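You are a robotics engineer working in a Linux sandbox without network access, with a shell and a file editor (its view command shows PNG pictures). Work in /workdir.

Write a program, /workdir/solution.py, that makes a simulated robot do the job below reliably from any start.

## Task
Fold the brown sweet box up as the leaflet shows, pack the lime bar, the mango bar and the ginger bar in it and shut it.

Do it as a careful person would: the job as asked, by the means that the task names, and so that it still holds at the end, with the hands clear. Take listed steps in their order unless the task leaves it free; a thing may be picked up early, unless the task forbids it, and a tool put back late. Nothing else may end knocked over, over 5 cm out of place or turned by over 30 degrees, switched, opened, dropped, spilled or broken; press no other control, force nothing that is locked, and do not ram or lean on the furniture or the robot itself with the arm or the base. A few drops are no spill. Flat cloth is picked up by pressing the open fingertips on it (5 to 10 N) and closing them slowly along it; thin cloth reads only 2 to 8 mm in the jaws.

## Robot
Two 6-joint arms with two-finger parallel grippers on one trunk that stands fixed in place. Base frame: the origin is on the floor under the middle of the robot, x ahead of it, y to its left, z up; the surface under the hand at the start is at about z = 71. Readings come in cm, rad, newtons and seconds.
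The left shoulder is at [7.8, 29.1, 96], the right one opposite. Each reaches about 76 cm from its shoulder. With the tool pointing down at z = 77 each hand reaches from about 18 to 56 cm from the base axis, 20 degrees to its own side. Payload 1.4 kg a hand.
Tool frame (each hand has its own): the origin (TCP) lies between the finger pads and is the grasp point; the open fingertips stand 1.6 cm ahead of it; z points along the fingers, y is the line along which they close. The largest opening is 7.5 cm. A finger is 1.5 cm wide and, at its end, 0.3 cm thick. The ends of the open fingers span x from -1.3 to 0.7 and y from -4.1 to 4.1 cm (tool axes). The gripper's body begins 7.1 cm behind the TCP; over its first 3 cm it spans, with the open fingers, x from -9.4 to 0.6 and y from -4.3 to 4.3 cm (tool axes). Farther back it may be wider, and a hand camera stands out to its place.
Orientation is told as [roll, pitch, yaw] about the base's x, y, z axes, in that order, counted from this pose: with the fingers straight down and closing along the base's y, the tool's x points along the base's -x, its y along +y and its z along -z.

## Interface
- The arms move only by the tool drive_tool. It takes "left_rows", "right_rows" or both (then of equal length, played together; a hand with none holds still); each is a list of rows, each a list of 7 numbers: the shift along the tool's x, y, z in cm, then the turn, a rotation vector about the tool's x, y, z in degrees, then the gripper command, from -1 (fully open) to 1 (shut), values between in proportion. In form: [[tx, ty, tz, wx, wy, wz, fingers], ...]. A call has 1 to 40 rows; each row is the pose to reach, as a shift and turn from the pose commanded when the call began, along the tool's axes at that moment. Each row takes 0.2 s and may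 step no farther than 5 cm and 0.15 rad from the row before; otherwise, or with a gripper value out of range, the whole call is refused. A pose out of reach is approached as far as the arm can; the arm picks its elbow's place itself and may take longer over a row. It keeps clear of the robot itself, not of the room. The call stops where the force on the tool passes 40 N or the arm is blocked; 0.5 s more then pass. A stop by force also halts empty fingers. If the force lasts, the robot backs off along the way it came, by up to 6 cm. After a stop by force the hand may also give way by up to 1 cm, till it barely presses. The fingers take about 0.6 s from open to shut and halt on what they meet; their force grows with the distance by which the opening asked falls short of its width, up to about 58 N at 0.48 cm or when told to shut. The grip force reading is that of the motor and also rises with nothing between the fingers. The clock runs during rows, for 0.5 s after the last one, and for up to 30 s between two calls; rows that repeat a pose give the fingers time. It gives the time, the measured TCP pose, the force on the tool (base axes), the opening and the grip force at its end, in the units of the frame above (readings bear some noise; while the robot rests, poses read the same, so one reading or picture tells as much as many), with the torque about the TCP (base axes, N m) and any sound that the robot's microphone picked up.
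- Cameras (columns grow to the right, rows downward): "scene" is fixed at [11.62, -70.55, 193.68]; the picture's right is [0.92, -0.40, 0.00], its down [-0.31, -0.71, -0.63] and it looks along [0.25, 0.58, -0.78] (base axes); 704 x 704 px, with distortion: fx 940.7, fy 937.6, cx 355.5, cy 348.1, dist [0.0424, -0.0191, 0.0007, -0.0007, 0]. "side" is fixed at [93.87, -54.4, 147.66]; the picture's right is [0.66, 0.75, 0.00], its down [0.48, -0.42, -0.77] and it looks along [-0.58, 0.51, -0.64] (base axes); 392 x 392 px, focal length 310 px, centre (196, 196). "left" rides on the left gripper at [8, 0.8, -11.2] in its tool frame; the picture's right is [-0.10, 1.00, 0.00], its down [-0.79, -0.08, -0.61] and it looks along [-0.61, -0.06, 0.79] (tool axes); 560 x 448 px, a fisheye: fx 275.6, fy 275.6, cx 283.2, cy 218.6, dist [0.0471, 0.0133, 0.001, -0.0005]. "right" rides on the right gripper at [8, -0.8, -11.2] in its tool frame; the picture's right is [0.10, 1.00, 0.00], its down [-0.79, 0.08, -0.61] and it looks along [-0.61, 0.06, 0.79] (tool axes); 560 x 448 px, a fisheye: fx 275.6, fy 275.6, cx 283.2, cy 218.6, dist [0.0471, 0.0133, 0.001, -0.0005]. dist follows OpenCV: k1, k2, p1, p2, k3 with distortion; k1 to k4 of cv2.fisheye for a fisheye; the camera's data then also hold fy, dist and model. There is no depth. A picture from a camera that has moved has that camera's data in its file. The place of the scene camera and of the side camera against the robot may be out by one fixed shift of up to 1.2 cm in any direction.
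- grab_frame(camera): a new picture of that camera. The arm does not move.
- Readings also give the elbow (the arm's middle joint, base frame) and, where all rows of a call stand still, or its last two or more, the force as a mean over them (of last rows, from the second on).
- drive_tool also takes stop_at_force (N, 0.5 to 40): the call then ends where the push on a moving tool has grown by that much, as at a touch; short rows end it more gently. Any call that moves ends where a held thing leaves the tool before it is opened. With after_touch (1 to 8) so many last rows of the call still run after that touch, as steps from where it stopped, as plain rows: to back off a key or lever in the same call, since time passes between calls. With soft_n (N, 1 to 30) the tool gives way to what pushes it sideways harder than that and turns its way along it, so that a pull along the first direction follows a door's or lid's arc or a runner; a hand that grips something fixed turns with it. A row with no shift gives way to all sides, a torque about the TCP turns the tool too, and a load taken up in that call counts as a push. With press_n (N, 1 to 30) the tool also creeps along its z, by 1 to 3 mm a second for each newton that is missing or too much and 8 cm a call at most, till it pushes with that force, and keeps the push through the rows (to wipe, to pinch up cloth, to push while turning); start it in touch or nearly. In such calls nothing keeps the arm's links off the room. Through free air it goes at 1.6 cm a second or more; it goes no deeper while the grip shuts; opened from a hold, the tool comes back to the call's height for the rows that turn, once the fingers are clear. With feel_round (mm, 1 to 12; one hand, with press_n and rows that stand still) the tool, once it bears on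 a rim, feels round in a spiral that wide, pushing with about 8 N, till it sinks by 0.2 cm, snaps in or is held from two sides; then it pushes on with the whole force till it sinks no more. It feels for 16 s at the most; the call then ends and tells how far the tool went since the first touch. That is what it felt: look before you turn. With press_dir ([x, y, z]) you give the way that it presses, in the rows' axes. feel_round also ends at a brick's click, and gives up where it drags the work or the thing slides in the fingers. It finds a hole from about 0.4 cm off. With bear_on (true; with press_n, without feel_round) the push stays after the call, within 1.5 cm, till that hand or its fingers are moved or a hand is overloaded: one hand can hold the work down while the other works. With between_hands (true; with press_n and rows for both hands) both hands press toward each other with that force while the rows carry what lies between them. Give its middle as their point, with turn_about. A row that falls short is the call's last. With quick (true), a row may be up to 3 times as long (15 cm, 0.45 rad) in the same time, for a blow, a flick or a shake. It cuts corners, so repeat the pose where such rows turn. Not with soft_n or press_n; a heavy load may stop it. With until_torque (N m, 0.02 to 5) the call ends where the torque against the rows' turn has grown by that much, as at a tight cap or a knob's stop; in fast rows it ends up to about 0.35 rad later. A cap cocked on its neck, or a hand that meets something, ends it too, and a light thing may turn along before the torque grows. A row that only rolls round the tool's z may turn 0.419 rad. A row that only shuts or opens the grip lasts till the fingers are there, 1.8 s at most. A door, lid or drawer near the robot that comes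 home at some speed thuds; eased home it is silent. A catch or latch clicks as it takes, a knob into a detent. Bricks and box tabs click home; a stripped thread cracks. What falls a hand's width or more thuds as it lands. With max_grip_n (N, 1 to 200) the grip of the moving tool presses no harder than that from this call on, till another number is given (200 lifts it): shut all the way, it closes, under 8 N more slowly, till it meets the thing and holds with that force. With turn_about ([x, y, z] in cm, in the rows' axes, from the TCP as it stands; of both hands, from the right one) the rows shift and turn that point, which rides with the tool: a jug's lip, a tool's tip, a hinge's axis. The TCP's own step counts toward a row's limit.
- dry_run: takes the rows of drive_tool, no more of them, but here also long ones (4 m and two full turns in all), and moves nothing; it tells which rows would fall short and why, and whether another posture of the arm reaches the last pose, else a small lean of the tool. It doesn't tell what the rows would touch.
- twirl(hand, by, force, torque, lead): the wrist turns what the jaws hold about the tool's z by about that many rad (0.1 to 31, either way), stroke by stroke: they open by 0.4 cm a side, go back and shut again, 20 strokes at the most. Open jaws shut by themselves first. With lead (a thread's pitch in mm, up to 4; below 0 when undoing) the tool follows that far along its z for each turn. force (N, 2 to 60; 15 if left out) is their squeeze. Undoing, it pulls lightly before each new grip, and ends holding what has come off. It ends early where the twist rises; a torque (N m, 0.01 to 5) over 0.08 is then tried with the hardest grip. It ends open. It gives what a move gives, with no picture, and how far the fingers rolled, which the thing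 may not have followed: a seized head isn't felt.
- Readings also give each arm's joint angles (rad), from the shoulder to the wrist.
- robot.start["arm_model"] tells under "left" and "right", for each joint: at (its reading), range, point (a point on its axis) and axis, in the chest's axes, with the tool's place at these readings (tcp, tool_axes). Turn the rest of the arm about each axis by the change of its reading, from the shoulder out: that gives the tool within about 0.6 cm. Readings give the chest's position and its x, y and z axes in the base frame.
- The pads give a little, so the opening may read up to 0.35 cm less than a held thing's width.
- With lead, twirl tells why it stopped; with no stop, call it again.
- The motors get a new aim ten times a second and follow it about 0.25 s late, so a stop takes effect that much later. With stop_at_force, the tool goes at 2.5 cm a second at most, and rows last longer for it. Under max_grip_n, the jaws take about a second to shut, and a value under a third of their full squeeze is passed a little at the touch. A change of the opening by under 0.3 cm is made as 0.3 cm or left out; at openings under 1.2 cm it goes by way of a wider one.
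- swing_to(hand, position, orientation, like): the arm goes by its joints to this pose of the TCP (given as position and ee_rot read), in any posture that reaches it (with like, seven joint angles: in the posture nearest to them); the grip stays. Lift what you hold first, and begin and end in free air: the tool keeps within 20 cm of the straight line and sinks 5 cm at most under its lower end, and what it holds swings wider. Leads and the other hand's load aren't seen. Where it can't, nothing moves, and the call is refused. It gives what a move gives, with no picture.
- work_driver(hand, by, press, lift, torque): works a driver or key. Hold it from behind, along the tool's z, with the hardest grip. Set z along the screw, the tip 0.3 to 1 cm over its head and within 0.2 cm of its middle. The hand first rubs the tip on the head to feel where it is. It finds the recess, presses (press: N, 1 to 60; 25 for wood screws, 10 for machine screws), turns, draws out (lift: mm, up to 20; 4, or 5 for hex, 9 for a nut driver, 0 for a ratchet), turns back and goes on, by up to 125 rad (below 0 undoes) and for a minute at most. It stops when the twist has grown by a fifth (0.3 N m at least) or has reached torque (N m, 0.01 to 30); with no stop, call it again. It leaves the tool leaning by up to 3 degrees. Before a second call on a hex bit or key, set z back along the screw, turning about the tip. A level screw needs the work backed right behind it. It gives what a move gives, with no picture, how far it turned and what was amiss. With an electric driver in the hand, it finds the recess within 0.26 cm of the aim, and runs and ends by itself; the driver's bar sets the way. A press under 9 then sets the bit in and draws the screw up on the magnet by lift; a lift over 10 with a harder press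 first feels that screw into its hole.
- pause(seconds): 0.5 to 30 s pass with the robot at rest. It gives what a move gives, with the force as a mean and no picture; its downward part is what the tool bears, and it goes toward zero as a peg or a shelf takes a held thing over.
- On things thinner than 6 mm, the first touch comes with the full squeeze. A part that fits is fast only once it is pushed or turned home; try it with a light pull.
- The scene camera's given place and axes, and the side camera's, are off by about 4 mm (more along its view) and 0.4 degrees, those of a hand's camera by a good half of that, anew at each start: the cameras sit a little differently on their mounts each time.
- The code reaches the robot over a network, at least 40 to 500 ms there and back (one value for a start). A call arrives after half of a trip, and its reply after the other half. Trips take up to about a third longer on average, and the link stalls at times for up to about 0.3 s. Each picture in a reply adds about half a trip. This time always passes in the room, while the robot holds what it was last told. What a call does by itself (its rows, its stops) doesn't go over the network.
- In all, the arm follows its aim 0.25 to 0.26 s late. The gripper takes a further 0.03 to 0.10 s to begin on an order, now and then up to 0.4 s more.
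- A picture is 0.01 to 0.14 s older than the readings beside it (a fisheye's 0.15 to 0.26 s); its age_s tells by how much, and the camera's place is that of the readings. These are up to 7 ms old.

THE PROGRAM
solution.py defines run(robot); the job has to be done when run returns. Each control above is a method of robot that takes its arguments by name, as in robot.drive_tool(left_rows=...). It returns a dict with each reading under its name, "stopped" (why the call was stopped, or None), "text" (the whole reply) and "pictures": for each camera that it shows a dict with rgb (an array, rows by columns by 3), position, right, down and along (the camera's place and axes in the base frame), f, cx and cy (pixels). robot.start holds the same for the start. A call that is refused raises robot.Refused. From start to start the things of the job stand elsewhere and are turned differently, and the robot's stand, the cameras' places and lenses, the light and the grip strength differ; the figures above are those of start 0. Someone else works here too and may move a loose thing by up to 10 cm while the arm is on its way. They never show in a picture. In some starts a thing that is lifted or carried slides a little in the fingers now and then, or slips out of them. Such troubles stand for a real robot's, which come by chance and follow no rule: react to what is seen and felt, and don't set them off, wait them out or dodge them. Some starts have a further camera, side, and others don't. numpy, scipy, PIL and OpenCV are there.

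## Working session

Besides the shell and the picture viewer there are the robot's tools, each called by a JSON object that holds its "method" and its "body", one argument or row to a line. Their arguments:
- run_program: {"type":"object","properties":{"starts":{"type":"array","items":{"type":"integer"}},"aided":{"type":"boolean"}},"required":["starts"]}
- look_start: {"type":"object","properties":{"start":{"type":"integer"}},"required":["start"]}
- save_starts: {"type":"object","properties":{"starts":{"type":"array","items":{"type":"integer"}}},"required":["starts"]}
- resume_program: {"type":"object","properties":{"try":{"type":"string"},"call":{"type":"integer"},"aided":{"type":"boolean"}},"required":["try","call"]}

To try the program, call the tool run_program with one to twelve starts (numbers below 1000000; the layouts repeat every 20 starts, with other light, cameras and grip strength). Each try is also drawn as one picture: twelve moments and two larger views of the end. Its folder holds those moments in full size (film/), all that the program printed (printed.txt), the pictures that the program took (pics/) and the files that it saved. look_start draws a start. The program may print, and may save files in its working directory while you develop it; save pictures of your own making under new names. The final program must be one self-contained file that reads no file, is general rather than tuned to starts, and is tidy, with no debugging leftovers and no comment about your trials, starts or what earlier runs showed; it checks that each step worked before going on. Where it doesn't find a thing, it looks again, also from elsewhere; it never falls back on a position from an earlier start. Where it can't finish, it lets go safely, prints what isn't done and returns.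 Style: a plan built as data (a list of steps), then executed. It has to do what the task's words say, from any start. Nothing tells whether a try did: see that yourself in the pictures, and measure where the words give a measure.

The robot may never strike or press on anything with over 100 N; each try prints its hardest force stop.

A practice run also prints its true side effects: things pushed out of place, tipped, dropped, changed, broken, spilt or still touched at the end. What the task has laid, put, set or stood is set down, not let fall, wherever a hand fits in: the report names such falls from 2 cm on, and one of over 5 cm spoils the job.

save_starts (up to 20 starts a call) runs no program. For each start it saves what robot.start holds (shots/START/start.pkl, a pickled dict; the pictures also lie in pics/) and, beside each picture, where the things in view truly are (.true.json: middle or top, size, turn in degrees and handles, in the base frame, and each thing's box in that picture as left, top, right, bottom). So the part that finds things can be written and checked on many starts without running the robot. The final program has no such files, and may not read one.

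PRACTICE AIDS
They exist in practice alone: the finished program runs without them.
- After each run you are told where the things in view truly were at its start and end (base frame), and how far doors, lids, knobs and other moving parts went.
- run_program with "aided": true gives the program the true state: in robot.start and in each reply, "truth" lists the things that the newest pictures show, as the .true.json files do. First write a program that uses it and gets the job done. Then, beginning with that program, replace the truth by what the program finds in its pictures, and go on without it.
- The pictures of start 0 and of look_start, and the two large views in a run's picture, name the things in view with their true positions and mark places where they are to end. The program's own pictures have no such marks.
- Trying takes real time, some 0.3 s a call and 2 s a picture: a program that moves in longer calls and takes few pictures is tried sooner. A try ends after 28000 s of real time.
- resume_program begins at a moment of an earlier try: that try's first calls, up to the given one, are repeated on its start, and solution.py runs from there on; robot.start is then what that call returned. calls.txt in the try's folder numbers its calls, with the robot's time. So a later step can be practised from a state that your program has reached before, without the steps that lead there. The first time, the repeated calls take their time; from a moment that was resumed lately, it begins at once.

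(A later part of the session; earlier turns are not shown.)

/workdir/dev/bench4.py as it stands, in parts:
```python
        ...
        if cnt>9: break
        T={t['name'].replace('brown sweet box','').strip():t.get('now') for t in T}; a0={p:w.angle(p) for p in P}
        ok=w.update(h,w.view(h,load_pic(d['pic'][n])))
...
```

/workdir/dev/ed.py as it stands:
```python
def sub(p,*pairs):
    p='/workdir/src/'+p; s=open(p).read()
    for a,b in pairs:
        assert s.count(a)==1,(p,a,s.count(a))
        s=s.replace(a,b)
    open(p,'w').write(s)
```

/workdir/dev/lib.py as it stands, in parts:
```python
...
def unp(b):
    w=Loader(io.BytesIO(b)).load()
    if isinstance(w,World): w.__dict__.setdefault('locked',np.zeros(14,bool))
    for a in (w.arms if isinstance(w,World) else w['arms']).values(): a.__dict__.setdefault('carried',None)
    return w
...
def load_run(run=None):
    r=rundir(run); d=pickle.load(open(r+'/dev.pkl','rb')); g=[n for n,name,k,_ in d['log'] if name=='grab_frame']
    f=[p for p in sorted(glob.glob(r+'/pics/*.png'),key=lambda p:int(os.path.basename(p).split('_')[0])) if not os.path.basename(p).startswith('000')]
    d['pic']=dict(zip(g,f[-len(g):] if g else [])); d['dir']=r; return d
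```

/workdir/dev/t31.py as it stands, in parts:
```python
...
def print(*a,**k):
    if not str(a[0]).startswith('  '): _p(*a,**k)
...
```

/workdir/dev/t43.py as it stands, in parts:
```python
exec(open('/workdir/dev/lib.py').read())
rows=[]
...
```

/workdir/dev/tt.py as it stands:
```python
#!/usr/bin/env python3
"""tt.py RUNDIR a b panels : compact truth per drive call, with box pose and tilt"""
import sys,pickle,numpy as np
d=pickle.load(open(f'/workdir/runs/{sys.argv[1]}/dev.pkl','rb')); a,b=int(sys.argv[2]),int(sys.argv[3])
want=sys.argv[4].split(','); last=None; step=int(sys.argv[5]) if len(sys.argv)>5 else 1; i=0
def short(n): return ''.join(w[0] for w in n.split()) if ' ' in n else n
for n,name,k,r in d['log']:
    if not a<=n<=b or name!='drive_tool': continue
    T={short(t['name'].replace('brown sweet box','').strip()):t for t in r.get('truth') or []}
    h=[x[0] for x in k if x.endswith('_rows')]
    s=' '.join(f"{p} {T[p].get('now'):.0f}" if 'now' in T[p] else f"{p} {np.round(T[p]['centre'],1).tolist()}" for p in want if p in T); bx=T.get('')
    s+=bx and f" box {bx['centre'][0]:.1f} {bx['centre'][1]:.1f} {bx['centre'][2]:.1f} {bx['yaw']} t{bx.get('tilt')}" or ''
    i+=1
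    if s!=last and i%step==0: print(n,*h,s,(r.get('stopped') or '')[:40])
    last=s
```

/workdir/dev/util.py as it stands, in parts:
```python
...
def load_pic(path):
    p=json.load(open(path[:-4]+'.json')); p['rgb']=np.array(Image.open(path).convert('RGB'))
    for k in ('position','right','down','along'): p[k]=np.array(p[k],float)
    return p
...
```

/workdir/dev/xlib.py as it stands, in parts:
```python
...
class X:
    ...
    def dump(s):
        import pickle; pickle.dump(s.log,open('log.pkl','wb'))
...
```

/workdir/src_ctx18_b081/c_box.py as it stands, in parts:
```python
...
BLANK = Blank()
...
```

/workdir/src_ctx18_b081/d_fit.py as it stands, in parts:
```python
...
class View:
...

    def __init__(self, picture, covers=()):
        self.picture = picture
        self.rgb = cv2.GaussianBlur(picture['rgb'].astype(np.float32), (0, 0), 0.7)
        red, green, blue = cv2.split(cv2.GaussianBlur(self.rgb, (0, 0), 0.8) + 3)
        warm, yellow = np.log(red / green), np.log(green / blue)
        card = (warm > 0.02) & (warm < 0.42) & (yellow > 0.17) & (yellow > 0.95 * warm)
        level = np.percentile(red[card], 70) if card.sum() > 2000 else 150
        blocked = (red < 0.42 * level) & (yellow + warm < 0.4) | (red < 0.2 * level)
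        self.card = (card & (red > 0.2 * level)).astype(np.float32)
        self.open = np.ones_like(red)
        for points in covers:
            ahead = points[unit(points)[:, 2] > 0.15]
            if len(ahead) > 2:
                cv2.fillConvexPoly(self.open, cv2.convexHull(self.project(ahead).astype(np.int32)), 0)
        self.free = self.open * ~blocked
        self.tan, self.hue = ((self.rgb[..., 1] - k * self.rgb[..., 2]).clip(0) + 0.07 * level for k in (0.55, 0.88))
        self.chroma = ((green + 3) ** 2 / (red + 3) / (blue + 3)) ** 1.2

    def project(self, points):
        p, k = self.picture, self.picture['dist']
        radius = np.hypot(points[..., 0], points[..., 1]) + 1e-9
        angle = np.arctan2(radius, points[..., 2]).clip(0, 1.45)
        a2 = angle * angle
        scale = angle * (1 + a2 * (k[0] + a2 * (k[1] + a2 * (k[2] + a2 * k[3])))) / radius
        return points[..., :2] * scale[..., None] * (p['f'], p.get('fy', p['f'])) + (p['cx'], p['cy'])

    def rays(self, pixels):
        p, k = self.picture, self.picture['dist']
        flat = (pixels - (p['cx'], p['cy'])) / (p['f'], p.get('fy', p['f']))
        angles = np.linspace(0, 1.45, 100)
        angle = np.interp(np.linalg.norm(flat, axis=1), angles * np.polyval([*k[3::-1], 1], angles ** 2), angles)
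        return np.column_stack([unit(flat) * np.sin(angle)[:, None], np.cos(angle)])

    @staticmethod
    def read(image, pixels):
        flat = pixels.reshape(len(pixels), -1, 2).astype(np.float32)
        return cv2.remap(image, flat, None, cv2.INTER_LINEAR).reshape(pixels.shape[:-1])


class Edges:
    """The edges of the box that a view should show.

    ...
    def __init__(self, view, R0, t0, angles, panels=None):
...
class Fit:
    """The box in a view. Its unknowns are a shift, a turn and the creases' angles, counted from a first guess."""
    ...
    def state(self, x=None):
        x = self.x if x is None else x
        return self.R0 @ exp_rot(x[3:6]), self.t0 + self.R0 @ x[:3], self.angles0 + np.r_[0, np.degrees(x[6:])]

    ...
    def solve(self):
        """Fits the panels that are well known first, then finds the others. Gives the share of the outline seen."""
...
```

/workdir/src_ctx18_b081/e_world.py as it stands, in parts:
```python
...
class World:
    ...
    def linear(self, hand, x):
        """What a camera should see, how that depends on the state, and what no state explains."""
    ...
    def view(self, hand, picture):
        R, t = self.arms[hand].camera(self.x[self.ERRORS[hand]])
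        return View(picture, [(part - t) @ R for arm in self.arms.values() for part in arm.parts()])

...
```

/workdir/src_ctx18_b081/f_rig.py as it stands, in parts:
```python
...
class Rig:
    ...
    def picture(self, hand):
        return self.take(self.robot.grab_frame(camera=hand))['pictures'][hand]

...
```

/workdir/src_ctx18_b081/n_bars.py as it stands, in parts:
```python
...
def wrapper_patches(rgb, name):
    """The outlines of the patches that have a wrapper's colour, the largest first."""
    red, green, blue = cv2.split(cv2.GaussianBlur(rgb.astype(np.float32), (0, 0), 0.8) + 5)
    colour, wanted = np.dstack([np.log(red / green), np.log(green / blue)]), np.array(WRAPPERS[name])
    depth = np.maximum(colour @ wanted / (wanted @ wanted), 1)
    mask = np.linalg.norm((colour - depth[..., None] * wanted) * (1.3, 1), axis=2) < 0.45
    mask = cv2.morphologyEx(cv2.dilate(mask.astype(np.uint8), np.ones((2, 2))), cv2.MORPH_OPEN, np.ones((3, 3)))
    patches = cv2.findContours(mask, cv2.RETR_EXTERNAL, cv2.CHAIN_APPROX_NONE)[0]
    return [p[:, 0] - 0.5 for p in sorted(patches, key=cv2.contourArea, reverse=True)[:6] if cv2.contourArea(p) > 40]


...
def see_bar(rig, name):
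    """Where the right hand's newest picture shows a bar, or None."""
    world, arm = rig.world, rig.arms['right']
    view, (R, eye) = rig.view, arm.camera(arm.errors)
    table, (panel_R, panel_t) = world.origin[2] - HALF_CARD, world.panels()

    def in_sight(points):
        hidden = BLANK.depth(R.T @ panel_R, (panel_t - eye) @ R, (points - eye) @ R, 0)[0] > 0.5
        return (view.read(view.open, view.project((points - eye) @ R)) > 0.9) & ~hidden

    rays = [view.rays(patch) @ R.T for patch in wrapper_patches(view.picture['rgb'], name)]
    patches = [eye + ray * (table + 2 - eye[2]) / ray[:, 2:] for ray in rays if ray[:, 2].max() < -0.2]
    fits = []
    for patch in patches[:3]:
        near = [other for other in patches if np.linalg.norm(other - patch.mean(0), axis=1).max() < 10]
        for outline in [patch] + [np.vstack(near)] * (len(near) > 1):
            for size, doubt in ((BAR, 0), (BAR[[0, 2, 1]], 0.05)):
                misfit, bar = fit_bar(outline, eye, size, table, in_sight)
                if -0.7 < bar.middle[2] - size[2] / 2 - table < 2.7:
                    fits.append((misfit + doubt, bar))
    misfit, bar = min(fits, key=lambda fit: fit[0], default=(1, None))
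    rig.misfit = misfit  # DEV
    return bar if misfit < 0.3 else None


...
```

```bash
cd /workdir && cat > dev/t44.py <<'E'
"""t44.py out step RUNS: share / errors on recorded looks"""
exec(open('/workdir/dev/lib.py').read())
out={}
for run in sys.argv[3:]:
    d=load_run(run); S=[]
    for l in d['looks'][1::int(sys.argv[2])]:
        if l[0] not in d['pic']: continue
        p=load_pic(d['pic'][l[0]]); w=unp(l[2]); v=w.view(l[1],p)
        seen,H,noise=w.linear(l[1],w.x); f=Fit(v,*seen,H@w.P@H.T+4*noise).solve()
        T={t['name'].replace('brown sweet box','').strip():t.get('now') for t in l[3]}
        a=f.state()[2]; e=[abs(a[BLANK.index[n]]-t) for n,t in T.items() if n in BLANK.index and t is not None]
        S.append((l[0],f.share,f.merit,sum(x>6 for x in e)))
    S=np.array(S); out[run]=S; print(run,len(S),'share',S[:,1].mean().round(3),'low',(S[:,1]<0.5).sum(),'merit',S[:,2].mean().round(1),'bad',S[:,3].sum())
pickle.dump(out,open(sys.argv[1],'wb'))
E
R="081_start22 081_start25 081_start31 081_start39 081_start36 081_start20 074_start13 072_start0"
python3 dev/t44.py v/b0.pkl 5 $R > v/b0.txt &
sleep 5
cd dev && python3 - <<'E'
from ed import sub
sub('d_fit.py',('''    def __init__(self, picture, covers=()):
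        self.picture = picture
        self.rgb = cv2.GaussianBlur(picture['rgb'].astype(np.float32), (0, 0), 0.7)
''','''    def __init__(self, picture, covers=()):
        self.picture = picture
        self.rgb = cv2.GaussianBlur(picture['rgb'] * self.balance(picture['rgb']), (0, 0), 0.7)
'''),('''    def project(self, points):
        p, k = self.picture''','''    @staticmethod
    def balance(rgb):
        """The gains that take out a colour cast, judged by the grey gripper at the foot of the picture."""
        red, green, blue = rgb[375:445, 220:340].mean((0, 1)) + 0.5
        return np.float32([(1.04 * green / red) ** 0.57, 1, (0.985 * green / blue) ** 0.5]).clip(0.85, 1.18)

    def project(self, points):
        p, k = self.picture'''))
sub('n_bars.py',("cv2.split(cv2.GaussianBlur(rgb.astype(np.float32), (0, 0), 0.8) + 5)","cv2.split(rgb + 5)"),("wrapper_patches(view.picture['rgb'], name)","wrapper_patches(view.rgb, name)"))
E
cd ..; python3 dev/t44.py v/b1.pkl 5 $R > v/b1.txt; wait; paste v/b0.txt v/b1.txt
```

```text
081_start22 13 share 0.55 low 5 merit 23.1 bad 0.0	081_start22 13 share 0.909 low 0 merit 76.1 bad 0.0
081_start25 31 share 0.715 low 5 merit 41.5 bad 26.0	081_start25 31 share 0.711 low 5 merit 42.1 bad 27.0
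081_start31 28 share 0.773 low 1 merit 48.9 bad 2.0	081_start31 28 share 0.79 low 0 merit 51.3 bad 2.0
081_start39 26 share 0.737 low 4 merit 44.3 bad 3.0	081_start39 26 share 0.754 low 1 merit 44.9 bad 3.0
081_start36 32 share 0.785 low 0 merit 51.1 bad 2.0	081_start36 32 share 0.79 low 0 merit 51.7 bad 1.0
081_start20 29 share 0.793 low 0 merit 49.3 bad 8.0	081_start20 29 share 0.794 low 0 merit 49.4 bad 8.0
074_start13 30 share 0.776 low 2 merit 49.0 bad 12.0	074_start13 30 share 0.784 low 1 merit 50.1 bad 12.0
072_start0 15 share 0.801 low 0 merit 57.3 bad 9.0	072_start0 15 share 0.792 low 0 merit 54.8 bad 9.0
```

```bash
cd /workdir && sed -n '/== flap/,$p' runs/081_start25/out.txt | grep -v touch | cut -c1-170 | sed -n '28,90p'; cat src/m_lid.py
```

```text
== back @996 t=1906.3
fold the back wall up: the left hand cannot reach the lid
  #1003 l 0.77/197 box 42.4 11.3 -14 err(-0.1 -0.0 -0.3 0 t0) wt 79/84 iw 101/95 llw 101/98
  #1007 r 0.71/207 box 42.4 11.2 -14 err(-0.1 -0.1 -0.3 0 t0) wt 78/84 iw 101/95
    hold r tip [0.55 1.14 0.54] z [ 0.11  0.43 -0.9 ] dq [-0.1 -0.3  0.1  0.2 -0.6 -0.3] gap 0.0
  #1014 l NOT SEEN WIDE 0.37/43 box 42.4 11.2 -14 err(-0.1 -0.1 -0.3 0 t0) wt 78/84 iw 101/95 bw 15/4 lf 64/44
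  #1017 l NOT SEEN WIDE 0.53/153 box 42.4 11.2 -14 err(-0.4 -0.7 -0.3 1 t0) wt 78/84 iw 101/95 bw 15/9 lid -0/20
  #1020 l 0.63/37 box 42.5 11.2 -14 err(-0.3 -0.7 -0.3 1 t0) wt 78/84 iw 101/95 bw 15/9 lid -1/20
  #1023 l NOT SEEN WIDE 0.47/42 box 42.5 11.2 -14 err(-0.3 -0.7 -0.3 1 t0) wt 78/84 iw 101/95 bw 15/9 lf 64/43
  #1026 l NOT SEEN WIDE 0.53/155 box 42.5 11.2 -14 err(-0.3 -0.7 -0.3 1 t0) wt 78/84 iw 101/95 bw 15/9 lid -1/20
  #1029 l 0.69/36 box 42.5 11.2 -14 err(-0.3 -0.7 -0.2 1 t0) wt 78/84 iw 101/95 bw 16/9 lid -1/20
  #1032 l NOT SEEN WIDE 0.54/42 box 42.5 11.2 -14 err(-0.3 -0.7 -0.2 1 t0) wt 78/84 iw 101/95 bw 16/9 lf 64/43
  #1035 l NOT SEEN WIDE 0.54/153 box 42.5 11.2 -14 err(-0.3 -0.7 -0.2 1 t0) wt 78/84 iw 101/95 bw 16/9 lid -1/20
  #1038 l 0.74/31 box 42.5 11.2 -14 err(-0.3 -0.7 -0.2 1 t0) wt 78/84 iw 101/95 bw 16/9 lid -1/20
  #1041 l NOT SEEN WIDE 0.47/45 box 42.5 11.2 -14 err(-0.3 -0.7 -0.2 1 t0) wt 78/84 iw 101/95 bw 16/9 lf 64/43
  #1044 l NOT SEEN 0.46/147 box 42.5 11.2 -14 err(-0.3 -0.7 -0.2 1 t0) wt 78/84 iw 101/95 bw 16/9 lid -1/20
  #1047 l 0.69/35 box 42.5 11.2 -14 err(-0.3 -0.7 -0.2 1 t0) wt 78/84 iw 101/95 bw 16/9 lid -1/20
  #1050 l NOT SEEN WIDE 0.43/45 box 42.5 11.2 -14 err(-0.3 -0.7 -0.2 1 t0) wt 78/84 iw 101/95 bw 16/9 lf 64/43
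  #1053 l NOT SEEN 0.46/148 box 42.5 11.2 -14 err(-0.3 -0.7 -0.2 1 t0) wt 78/84 iw 101/95 bw 16/9 lid -1/20
  #1056 l 0.67/35 box 42.5 11.2 -14 err(-0.3 -0.7 -0.2 1 t0) wt 78/84 iw 101/95 bw 16/9 lid -1/20
fold the back wall up: the box does not stay where it is seen
  #1063 l 0.58/194 box 42.6 11.9 -15 err(-0.2 -0.0 -0.2 0 t0) wt 78/84 iw 101/95 bw 21/9 lid -0/20 lf 68
  #1067 r 0.60/211 box 42.7 11.8 -14 err(-0.1 -0.1 -0.2 1 t0) wt 78/84 iw 101/95 bw 22/9 lid -0/20
    hold r tip [0.53 1.17 0.61] z [ 0.11  0.43 -0.9 ] dq [ 0.1 -0.6  0.6 -0.4 -0.3 -0.2] gap 0.0
  #1074 l NOT SEEN WIDE 0.37/28 box 42.7 11.8 -14 err(-0.2 -0.2 -0.2 1 t0) wt 78/84 iw 101/95 bw 22/1 lf 68/26
  #1077 l NOT SEEN WIDE 0.04/58 box 42.7 11.8 -14 err(-0.6 -1.2 -0.2 1 t0) wt 78/84 iw 101/95 bw 22/30 lf 68/47
  #1080 l 0.52/38 box 42.7 11.8 -14 err(-0.6 -1.2 -0.2 1 t0) wt 78/84 iw 101/95 bw 22/5 lid -0/28
  #1083 l NOT SEEN WIDE 0.17/21 box 42.7 11.8 -14 err(-0.6 -1.2 -0.2 1 t0) wt 78/84 iw 101/95 bw 22/0 lf 68/76
  #1086 l NOT SEEN 0.45/135 box 42.7 11.8 -14 err(-0.6 -1.2 -0.2 1 t0) wt 78/84 iw 101/95 bw 22/5 lid -0/19
  #1089 l 0.55/37 box 42.7 11.8 -14 err(-0.6 -1.2 -0.2 1 t0) wt 78/84 iw 101/95 bw 22/5 lid -0/19
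  #1093 l NOT SEEN WIDE 0.16/39 box 42.7 11.8 -14 err(-0.6 -1.2 -0.2 1 t0) wt 78/84 iw 101/95 lid -0/10 lf 68/34
  #1096 l NOT SEEN WIDE 0.46/148 box 42.7 11.8 -14 err(-0.6 -1.2 -0.2 1 t0) wt 78/84 iw 101/95 bw 22/4 lid -0/15
  #1099 l 0.57/38 box 42.7 11.9 -14 err(-0.6 -1.0 -0.2 1 t0) wt 78/84 iw 101/95 bw 22/4 lid -0/15
  #1102 l NOT SEEN WIDE 0.36/29 box 42.7 11.9 -14 err(-0.6 -1.0 -0.2 1 t0) wt 78/84 iw 101/95 lid -0/11 lf 68/34
  #1105 l NOT SEEN WIDE 0.47/147 box 42.7 11.9 -14 err(-0.6 -1.0 -0.2 1 t0) wt 78/84 iw 101/95 bw 22/4 lid -0/15
  #1108 l 0.53/38 box 42.7 11.9 -14 err(-0.6 -1.0 -0.2 1 t0) wt 78/84 iw 101/95 bw 22/4 lid -0/15
  #1112 l NOT SEEN WIDE 0.32/32 box 42.7 11.9 -14 err(-0.6 -1.0 -0.2 1 t0) wt 78/84 iw 101/95 lid -0/11 lf 68/33
  #1115 l NOT SEEN WIDE 0.46/148 box 42.7 11.9 -14 err(-0.6 -1.0 -0.2 1 t0) wt 78/84 iw 101/95 bw 22/4 lid -0/15
  #1118 l 0.57/38 box 42.7 11.9 -14 err(-0.6 -1.0 -0.2 1 t0) wt 78/84 iw 101/95 bw 22/4 lid -0/15
fold the back wall up: the box does not stay where it is seen
GAVE UP at back


# ---------------------------------------------------------------- the lid

LID_LENGTH = 13.3


def lift_lid(rig):
    """Takes the near wing by its faces and swings the lid up by it till the back wall's crease gives."""
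    world = rig.world

    def holding(flip, lean, angle, gap=0.0, lift=0.0):
        point, out, normal = world.spot('left lid wing', 1.4, 1.0, {'back wall': angle})
        _, along, up = world.spot('lid', 0, changed={'back wall': angle})
        return Way(point, frame(-out * cos(lean) - along * sin(lean), flip * normal), gap, lift * up)

    def plan():
        start, options = world.angle('back wall'), []
        for flip in (1, -1):
            for lean in (28, 20, 12):
                around = holding(flip, lean, start, 3.5)
                lift = [holding(flip, lean, angle, 0, np.interp(angle, (start, start + 20), (0, 2.3))) for angle in np.linspace(start, 44, 9)]
                if around.clearance(world.rims(['left lid wing'])) > 0.2:
                    options.append((lift[::4], 0.003 * lean, ([around.moved(-6 * around.R[:, 2]), around], lift)))
        return rig.choose('left', options, 'the lid')

    def act(down, lift):
        rig.move('left', down, speed=1.5, max_grip_n=18)
        rig.move('left', lift[:1], rest=6)
        rig.move('left', lift[1:], speed=0.8, spin=0.06)
        rig.wait(4)
        rig.move('left', [way.moved(force=(0, 0, 0)) for way in lift[-2:4:-1]], speed=1.0, spin=0.06)
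        rig.move('left', [Way(*rig.arms['left'].pose(), 3.5)], rest=3)
        rig.lift_off('left', 6)
        world.stir(0.5)
        world.expect('back wall', 19, 8)
        world.expect('lid', 0, 6)

    rig.achieve('left', plan, act, lambda: world.beyond('back wall', 13), 'the lid does not come up')


def behind_lid(world, R, gap, back, lid, radius, push=0.0):
    """The upper fingertip on the lid as it stands at these angles; an open lower one stays behind the back wall."""
    lower = -gap * R[:, 1] * np.sign(R[2, 1])
    if gap > 0 and lid > 20:
        radius = min(radius, (lower @ world.axes[:, 1] - 0.1) / sin(lid))
    point, out, normal = world.spot('lid', radius, changed={'back wall': back, 'lid': lid})
    fingers = FINGERS @ R.T
    reach = (fingers[fingers @ out < LID_LENGTH - radius] @ normal).max() + HALF_CARD
    return Way(point - reach * normal + lower / 2, R, gap, push * normal, point)


def plan_lid(rig, arc, gap=0.0):
    """Ways that bring the left fingers behind the lid, and push it along an arc of (back wall, lid, radius, push)."""
    world, options = rig.world, []
    back, lid = world.angle('back wall'), world.angle('lid')
    edge, _, normal = world.spot('lid', LID_LENGTH)
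    for tilt in (38, 33) if gap else (48, 42, 36):
        for azimuth in (-90, -75, -60):
            for roll in (-90,) if gap else (-135, -110, -90):
                R = leaning(world.yaw + azimuth, tilt, roll)
                near = behind_lid(world, R, gap, back, lid, 12).moved(-1.2 * normal)
                far = near.moved(max(0, (edge - near.at) @ world.axes[:, 1] + 1.8) * world.axes[:, 1] + EZ)
                push = [behind_lid(world, R, gap, *step) for step in arc if step[0] + step[1] > back + lid + 5 or step is arc[-1]]
                if (np.vstack([FINGERS, HAND_POINTS[2:]]) @ R.T + near.tip)[:, 2].min() > world.origin[2] + 0.8:
                    options.append(([far, near] + push[::2], 0.003 * tilt - 0.001 * azimuth - 0.0005 * abs(roll + 90), ([far, near], push)))
    return rig.choose('left', options, 'the lid')


def raise_back(rig):
    """Pushes the lid from behind till the back wall stands and the lid's own crease has given."""
    world = rig.world
    arc = [(25, 0, 11.5, 0.5), (37, 0, 10.5, 1), (50, 2, 9, 1.5), (65, 4, 8, 2.5), (78, 6, 7.5, 3), (90, 10, 7.5, 3.5), (90, 25, 7.5, 3.5)]

    def act(down, push):
        rig.move('left', down, speed=1.5, max_grip_n=10)
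        rig.move('left', push, speed=1.0)
        peek(rig, 'right')  # DEV
        rig.wait(4)
        rig.move('left', [way.moved(force=(0, 0, 0)) for way in push[::-1]] + down[::-1], speed=1.5)
        world.stir(0.5)
        world.expect('back wall', 46, 8)
        world.expect('lid', 2, 5)

    rig.achieve('left', lambda: plan_lid(rig, arc), act, lambda: world.beyond('back wall', 38), 'the back wall does not stay up')
```

```bash
cd /workdir && sed -n '/== liftlid/,/== back/p' runs/081_start25/out.txt | cut -c1-170; python3 dev/tt.py 081_start25 960 1020 bw,lid,lf,llw | cut -c1-150; for s in 20 23 24 26 28 29 31 33 36 39; do echo "-- $s"; sed -n '/== liftlid/,/== lime/p' runs/081_start$s/out.txt | grep -E "bw|true" | sed 's/box.*t[0-9]*)//' | cut -c1-110; done
```

```text
== liftlid @972 t=1847.0
  #977 r 0.74/201 box 42.4 11.2 -14 err(-0.0 -0.1 -0.4 0 t0) wt 79/84 iw 101/95
    hold r tip [0.49 1.12 0.54] z [ 0.11  0.43 -0.9 ] dq [ 0.  -0.3  0.1  0.3 -0.5 -0.3] gap 0.0
  #982 l WIDE 0.71/86 box 42.2 11.1 -14 err(-0.3 -0.2 -0.3 -0 t0) wt 79/84 iw 101/95
  #992 l NOT SEEN WIDE 0.60/94 box 42.2 11.1 -14 err(-0.3 -0.2 -0.3 -0 t0) wt 79/84 iw 101/95 bw 19~8/16
  #995 l 0.50/94 box 42.2 11.3 -14 err(-0.3 -0.0 -0.3 0 t0) wt 79/84 iw 101/95 bw 15/16
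== back @996 t=1906.3
960 l bw -0 lid -0 lf 41 llw 99 box 42.4 11.2 73.2 -14.0 t0 
961 l bw -0 lid -0 lf 72 llw 99 box 42.4 11.3 73.2 -14.0 t0 
962 l bw -0 lid -0 lf 101 llw 99 box 42.4 11.3 73.1 -14.0 t0 
963 l bw -0 lid -0 lf 102 llw 99 box 42.4 11.3 73.1 -14.0 t0 
964 l bw -0 lid -0 lf 108 llw 99 box 42.4 11.3 73.2 -14.0 t0 
966 l bw -0 lid 0 lf 62 llw 99 box 42.4 11.3 73.2 -14.0 t0 
974 r bw -0 lid 0 box 42.4 11.3 73.2 -14.0 t0 
979 r bw 0 lid -0 box 42.5 11.3 73.1 -14.0 t0 
980 l bw 0 llw 99 box 42.5 11.3 73.1 -14.0 t0 
983 l bw 0 lid -0 llw 99 box 42.5 11.3 73.1 -14.0 t0 
984 l bw 0 lid -0 llw 98 box 42.5 11.3 73.1 -14.0 t0 
985 l bw 44 lid 1 llw 97 box 42.5 11.3 73.1 -14.0 t0 
987 l bw 28 lid 1 llw 98 box 42.5 11.3 73.1 -14.0 t0 
988 l bw 16 lid -1 llw 98 box 42.5 11.3 73.1 -14.0 t0 
990 l bw 16 llw 98 box 42.5 11.3 73.1 -14.0 t0 
997 l bw 16 lid -1 box 42.5 11.3 73.1 -14.0 t0 
1000 r bw 16 lid -1 lf 62 llw 98 box 42.5 11.3 73.1 -14.0 t0 
1001 l bw 16 lid -1 llw 98 box 42.5 11.3 73.1 -14.0 t0 
1004 l bw 16 lid -1 lf 62 llw 98 box 42.5 11.3 73.1 -14.0 t0 
1005 r bw 16 lid -1 box 42.5 11.3 73.1 -14.0 t0 
1010 l bw 5 lf 56 box 42.5 11.3 73.1 -14.0 t0 
1015 l bw 9 lid 20 box 42.8 11.9 73.1 -15.0 t0 
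-- 20
  #1086 l 0.81/97  wt 79/84 iw 101/96 bw 17/18
    #1092 true {'lid': 9.7, 'bw': 90.6, 'iw': 95.6, 'wt': 83.5}
  #1096 l 0.86/50  wt 79/84 iw 101/96 bw 45/44
-- 23
  #951 l 0.83/110  iw 102/98 bw 15/16
    #957 true {'lid': 9.3, 'bw': 90.6}
  #961 l 0.76/49  iw 102/98 bw 44/44
-- 24
  #962 l 0.82/87  wt 79/84 iw 102/95 bw 14/16
    #968 true {'lid': 8.9, 'bw': 90.6, 'iw': 95.3, 'rbe': 90.1, 'wt': 83.8, 'lbe': 90.1}
  #972 l 0.82/50  wt 79/84 iw 102/95 bw 44/44
-- 26
  #941 l 0.81/95  bw 15/16
    #947 true {'lid': 11.4, 'bw': 90.6}
  #951 l 0.79/50  bw 44/44
-- 28
  #920 l 0.81/107  bw 16/17
    #927 true {'lid': 9.6, 'bw': 90.6, 'rbe': 90.1, 'lbe': 90.1}
  #931 l 0.83/50  bw 44/44
-- 29
  #1052 l 0.89/114  bw 16/16
    #1058 true {'lid': 8.8, 'bw': 90.6}
  #1062 l 0.73/51  bw 43/44
-- 31
  #948 l 0.77/93  bw 15/16
    #954 true {'lid': 9.8, 'bw': 90.6}
  #958 l 0.82/50  bw 44/44
-- 33
  #995 l 0.74/98  wt 79/86 iw 101/93 bw 14/16 rlw 92
    #1001 true {'lid': 8.8, 'bw': 90.6, 'iw': 92.6, 'wt': 86.5, 'lbe': 90.1}
  #1005 l 0.74/47  wt 79/86 iw 101/93 bw 44/44
-- 36
  #1036 l 0.77/170  wt 79/83 iw 102/96 bw 16/17
    #1043 true {'lid': 9.4, 'bw': 90.6, 'iw': 96.3, 'rbe': 90.1}
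  #1047 l 0.85/50  iw 102/96 bw 45/44
-- 39
  #917 l WIDE 0.81/97  bw 16/16
    #923 true {'lid': 9.8, 'bw': 90.6, 'rbe': 90.1}
  #927 l 0.78/47  bw 45/44
```

```bash
cd /workdir && cat dev/mock.py | head -80; cat src/b_arm.py | sed -n 1,212p
```

```text
# kinematic dry test of planning code (no pictures): returns a rig with the box at a pose
exec(open('/workdir/dev/lib.py').read())
class FakeRobot:
    def __init__(s,st): s.start=load_start(st)
def where(*a): pass
peek=tell=where
def put(rig,h,way):
    arm=rig.arms[h]; true,aim,load,_=arm.plan(way,arm.seed(way.tip)); arm.q=arm.aim=aim; arm.load=load; arm.command=aim+load/STIFFNESS; arm.gap=arm.opening=way.gap
    full=0.01*arm.jacobian(true).T@way.wrench(); z=way.R[:,2]; w=rig.world
    return f"{h[0]} at {w.local(way.tip).round(1)} tilt {np.degrees(np.arccos(-z[2])):.0f} az {heading(z)-w.yaw:.0f} x {heading(way.R[:,0])-w.yaw:.0f} q {np.degrees(true).round()} cap {np.linalg.norm(load)/(np.linalg.norm(full)+1e-9):.2f}"
def fake(st=1,x=48,y=18,yaw=-6,**ang):
    rig=Rig(FakeRobot(st)); rig.world.x[:4]=x,y,73.15,np.radians(yaw)
    for k,v in ang.items(): rig.world.expect(k.replace('_',' '),v,1)
    for h in HANDS:
        arm=rig.arms[h]; az=25*np.sign(arm.points[0,1]); put(rig,h,Way(np.r_[arm.points[0,:2]+24*np.array([cos(az),sin(az)]),96],leaning(az,0,0),7))
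    rig.approach=lambda h,plan,done=lambda:False: None if done() else plan(); rig.look=lambda h,c=(): True
    def move(h,ways,*a,**k): rig.said=put(rig,h,ways[-1]); return True
    rig.move=move; rig.wait=lambda s:0
    return rig
def why(rig,hand,ways,coming=None):
    arm=rig.arms[hand]; other=rig.arms[OTHER[hand]].room(coming); q=arm.seed(ways[0].tip); worst={}
    for k,way in enumerate(ways):
        q,aim,load,miss=arm.plan(way,q); c=aim+load/STIFFNESS; room=np.minimum(np.minimum(aim,c)-arm.range[:,0],arm.range[:,1]-np.maximum(aim,c)); b=arm.balls(q,c)
        ap=np.linalg.norm(b[:,None,:3]-other[:,:3],axis=2)-b[:,None,3]-other[:,3]
        for n,v in ((f'J{room.argmin()+1}',room.min()),('miss',0.2-miss),('J4stop',WRIST_STOP-q[3]),('elbow',(min(aim[2],c[2])-0.35)/2),('beam',(b[:10,0]-b[:10,3]).min()/40-0.35),('apart',(ap.min()-1)/25)):
            if v<worst.get(n,(0.12,))[0]: worst[n]=(v,k)
    return ' '.join(f'{n}={v:.2f}@{k}' for n,(v,k) in worst.items()) or 'ok'
def verbose(n=8):
    def choose(self,hand,options,what,coming=None):
        print('   ',what,' | '.join(why(self,hand,o[0],coming) for o in options[:n])); return CH(self,hand,options,what,coming)
    Rig.choose=choose if n else CH
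CH=Rig.choose
def snapped(run,step,st=1):
    d=load_run(run); n,(name,blob,key)=[(n,s) for n,s in d['snaps'].items() if s[0]==step][0]
    r=fake(st); D=unp(blob); D.pop('robot'); r.__dict__.update(D); r.world.__dict__.setdefault('locked',np.zeros(14,bool)); return r


# ---------------------------------------------------------------- the arms

TIP = 1.6
OPEN = 7.5
JOINTS = [0, 1, 3, 4, 5, 6]
WRIST_STOP = 1.44
MOST_BEND = 9.8, 0.31
STIFFNESS = np.array([80, 80, 80, 10, 10, 10.0])
FRICTION = np.radians([0.08, 0.42, 0.3, 0.2, 0.11, 0.11])
SAG = np.radians([0, 0, 0.2, -0.05, 0, 0])
HAND_POINTS = np.array([(x, y, z) for x, z in ((0, 0), (-9.4, -8.7), (1, -8.7)) for y in (-4.3, 4.3)] + [(9.5, 0, -12.5)])
HAND_BALLS = np.array([(-0.5, 0, -1.5, 1.5), (-2.5, 0, -5.5, 3.2), (-1.5, 0, -10.5, 4.5), (-7, 0, -10.5, 4.5),
                       (4, 0, -12.5, 2), (8, 0, -12.7, 2.2), (-4.45, 0, -14.5, 3.8), (-4.45, 0, -18.2, 3.8)])
LINK_MASSES = np.array([1.47, 0.98, 0.47, 0.4, 0.7])


def off_body(balls):
    """How far the balls of a hand and its wrist stay ahead of the robot's own beam."""
    return (balls[:10, 0] - balls[:10, 3]).min() - 14


class Way:
    """A pose of the fingertips, with the opening and the force that they shall exert at a point."""

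    def __init__(self, tip, R, gap, force=(0, 0, 0), at=None, straight=True):
        self.tip, self.R, self.gap = np.asarray(tip, float), R, gap
        self.force, self.straight = np.asarray(force, float), straight
        self.at = self.tip if at is None else np.asarray(at, float)

    def moved(self, shift=(0, 0, 0), gap=None, force=None):
        return Way(self.tip + shift, self.R, self.gap if gap is None else gap,
                   self.force if force is None else force, self.at + shift)

    def clearance(self, points):
        """How far points stay from the fingers and the gripper's body."""
        x, y, z = ((points - self.tip) @ self.R).T
        finger = np.max([z, x - 0.6, 0.7 * (z - x - 0.8), np.abs(y) - self.gap / 2 - 0.3 + 0.23 * z,
                         self.gap / 2 - np.abs(y)], 0)
        body = np.max([z + 8.7, x - 1, -x - 9.4, np.abs(y) - 5], 0)
        return np.minimum(finger, body).min(initial=10)

    def wrench(self):
        return np.r_[self.force, cross(self.at - self.tip, self.force)]


class Arm:
    """Kinematics of one arm. Its errors: 6 joint offsets, 6 of the camera's mount, 4 joints' flex, 3 of its foot."""

    SPREAD = np.r_[0.015, 0.02, 0.02, 0.04, 0.04, 0.04, [0.2] * 3, [0.003] * 3, 0.0007, 0.0007, 0.003, 0.003, 1, 1, 0.5]

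    def __init__(self, start, name):
        model, chest = start['arm_model'][name], np.array(start['chest axes']).T
        self.name = name
        self.zero, self.range = np.array(model['at'])[JOINTS], np.array(model['range'])[JOINTS]
        self.points = np.array(model['point'])[JOINTS] @ chest.T + start['chest position']
        self.axes = unit(np.array(model['axis'])[JOINTS] @ chest.T)
        tcp, self.R0 = self.pose_in(start)
        self.tip0 = tcp + TIP * self.R0[:, 2]
        camera = start['pictures'][name]
        u, _, v = np.linalg.svd(np.column_stack([camera['right'], camera['down'], camera['along']]))
        self.mount = self.R0.T @ u @ v, self.R0.T @ (camera['position'] - self.tip0)
        self.errors = np.r_[np.zeros(12), 0.001, 0.001, 0.008, 0.008, np.zeros(3)]
        self.load = np.zeros(6)
        self.read(start)
        self.command, self.aim, self.gap = self.q.copy(), self.q.copy(), OPEN
        self.drag, self.adrift, self.carried = np.zeros(6), False, None

    def pose_in(self, reply):
        R = Rotation.from_euler('xyz', reply[self.name + '_ee_rot']).as_matrix() @ DOWN
        return np.array(reply[self.name + '_position'], float), R

    def read(self, reply):
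        if self.name + '_position' in reply:
            tcp, R = self.pose_in(reply)
            self.q = self.solve(tcp + TIP * R[:, 2], R, np.array(reply[self.name + '_joint angles'])[JOINTS], 1)[0]
            self.opening, self.grip = reply[self.name + '_finger_gap'], reply[self.name + '_gripper_force']

    def anchor(self):
        """After a stop the robot takes the measured pose for its command."""
        self.command, self.aim, self.load, self.adrift = self.q.copy(), self.q.copy(), np.zeros(6), True

    def chain(self, q):
        """The fingertips' place, the tool's axes, and a point and the axis of each joint."""
        R, t, points, axes = np.eye(3), np.zeros(3), [], []
        for point, axis, angle in zip(self.points, self.axes, q - self.zero):
            points.append(R @ point + t)
            axes.append(R @ axis)
            Q = exp_rot(axis * angle)
            R, t = R @ Q, t + R @ (point - Q @ point)
        return R @ self.tip0 + t, R @ self.R0, np.array(points), np.array(axes)

    def jacobian(self, q):
        tip, _, points, axes = self.chain(q)
        return np.vstack([cross(axes, tip - points).T, axes.T])

    def solve(self, tip, R, q, slack=0.0):
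        """Joint angles for a pose, near the given ones, and by how much they miss it."""
        for _ in range(40):
            here, axes_here, points, axes = self.chain(q)
            miss = np.r_[tip - here, 20 * log_rot(R @ axes_here.T)]
            if np.abs(miss).max() < 0.003:
                break
            J = np.vstack([cross(axes, here - points).T, 20 * axes.T])
            step = np.linalg.solve(J.T @ J + 0.3 * np.eye(6), J.T @ miss)
            step *= min(1, 0.4 / (np.abs(step).max() + 1e-9))
            q = np.clip(q + step, self.range[:, 0] - slack, self.range[:, 1] + slack)
        return q, np.linalg.norm(miss)

    def weight(self, q):
        """The torques of the links' weight."""
        tip, R, points, axes = self.chain(q)
        middles = np.vstack([(points[1:5] + points[2:]) / 2, points[5] + 0.27 * (tip - points[5]) - 1.5 * R[:, 0]])
        moments = cross(middles[None] - points[:, None], -0.0981 * EZ) * LINK_MASSES[:, None]
        carried = np.arange(1, 6)[None] >= np.arange(6)[:, None]
        return ((moments * carried[..., None]).sum(1) * axes).sum(1)

    def offset(self, q, load, errors=None):
        """What the joints truly stand beyond their readings."""
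        errors = self.errors if errors is None else errors
        return errors[:6] + np.r_[0, errors[12:16], 0] * (self.weight(q) - load)

    def pose(self, errors=None):
        """Where the fingertips truly are, and the tool's true axes."""
        errors = self.errors if errors is None else errors
        tip, R = self.chain(self.q + self.offset(self.q, self.load, errors))[:2]
        return tip + errors[16:], R

    def aimed(self):
        """The true joint angles that the arm was last sent to, and their pose."""
        true = self.aim + self.offset(self.aim, self.load)
        tip, R = self.chain(true)[:2]
        return true, tip + self.errors[16:], R

    def camera(self, errors):
        tip, R = self.pose(errors)
        return R @ exp_rot(errors[9:12]) @ self.mount[0], tip + R @ (self.mount[1] + errors[6:9])

    def parts(self):
        """Points round each finger, the gripper's body, its load, the wrist and the forearm, as they truly stand."""
        tip, R = self.pose()
        half = self.opening / 2
        parts = [[(x, sign * y, -h) for h in np.linspace(0, 8.7, 4) for x in (0.6, -0.8 - h) for y in (half, half + 0.3 + 0.23 * h)]
                 for sign in (-1, 1)]
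        parts.append([(x, y, z) for x in (-9.4, -4, 0.8) for y in np.linspace(-5, 5, 5) for z in (-8.7, -12, -15, -19)])
        parts += [self.carried] if self.carried is not None else []
        corners = unit([(x, y, z) for x in (-1, 0, 1) for y in (-1, 0, 1) for z in (-1, 0, 1)])
        wrist = [ball[:3] + ball[3] * corners for ball in self.balls(self.q + self.offset(self.q, self.load))[7:]]
        return [np.array(part) @ R.T + tip for part in parts] + wrist

    def plan(self, way, seed):
        """For a way: the true joint angles, the readings to expect, the torques to exert, and the miss."""
        true, miss = self.solve(way.tip - self.errors[16:], way.R, seed, 0.15)
        J = self.jacobian(true)
        load = 0.01 * J.T @ way.wrench()
        bent = J @ (load / STIFFNESS)
        load /= max(1, np.linalg.norm(bent[:3]) / MOST_BEND[0], np.linalg.norm(bent[3:]) / MOST_BEND[1])
        return true, true - self.offset(true, load), load, miss

    def within_reach(self, way):
        """A way, shifted or made more upright as far as the joints and the robot's body need it."""
        for _ in range(12):
            true, aim, _, miss = self.plan(way, self.seed(way.tip))
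            if true[2] < 0.45:
                way = way.moved(1.5 * unit((self.points[0] - way.tip) * (1, 1, 0)))
            elif miss > 0.1 or true[3] > WRIST_STOP or np.minimum(aim - self.range[:, 0], self.range[:, 1] - aim)[:5].min() < 0.02:
                way = Way(way.tip, exp_rot(0.12 * cross(way.R[:, 2], -EZ)) @ way.R, way.gap)
            elif off_body(self.balls(true)) < 1:
                way = way.moved(EX)
            else:
                break
        return way

    def balls(self, *postures):
        """The middles and radii of balls that fill the hand, the wrist and the forearm."""
        rows = []
        for q in postures:
            tip, R, points, _ = self.chain(q)
            hand = HAND_BALLS[:, :3] @ R.T + tip
            forearm = points[3] + np.linspace(0, 1, 6)[:, None] * (points[2] - points[3])
            middles = np.vstack([hand, points[4] + 0.5 * (points[4] - hand[-1]), forearm])
            rows.append(np.column_stack([middles + self.errors[16:], np.r_[HAND_BALLS[:, 3], [4] * 7]]))
        return np.vstack(rows)

    def room(self, ways=None):
        """The balls that the arm and its command take up, now or along some ways."""
        if ways is None:
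            return self.balls(self.aimed()[0], self.command)
        plans = [self.plan(way, self.seed(way.tip)) for way in ways]
        return self.balls(*(q for true, aim, load, _ in plans for q in (true, aim + load / STIFFNESS)))

    def margin(self, ways, other):
        """How far the joints stay from their stops, and the arm from the other's balls; below 0 where they do not."""
        least = np.inf
        q = self.seed(ways[0].tip)
        for way in ways:
            q, aim, load, miss = self.plan(way, q)
            command = aim + load / STIFFNESS
            room = np.minimum(np.minimum(aim, command) - self.range[:, 0], self.range[:, 1] - np.maximum(aim, command))
            balls = self.balls(q, command)
            apart = np.linalg.norm(balls[:, None, :3] - other[:, :3], axis=2) - balls[:, None, 3] - other[:, 3]
            least = min(least, room.min() - miss, WRIST_STOP - q[3], (min(aim[2], command[2]) - 0.35) / 2,
                        off_body(balls) / 40, (apart.min() - 1.0) / 25)
            if least < -0.1:
                break
        return least

    def seed(self, tip):
        """Joint angles with the tool straight down and the arm heading for a point."""
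        swing = np.radians(heading(tip - self.points[0])) * self.axes[0, 2]
        return np.array([swing, 0.5, 1.45, 1.2, np.pi / 2, 0])
```

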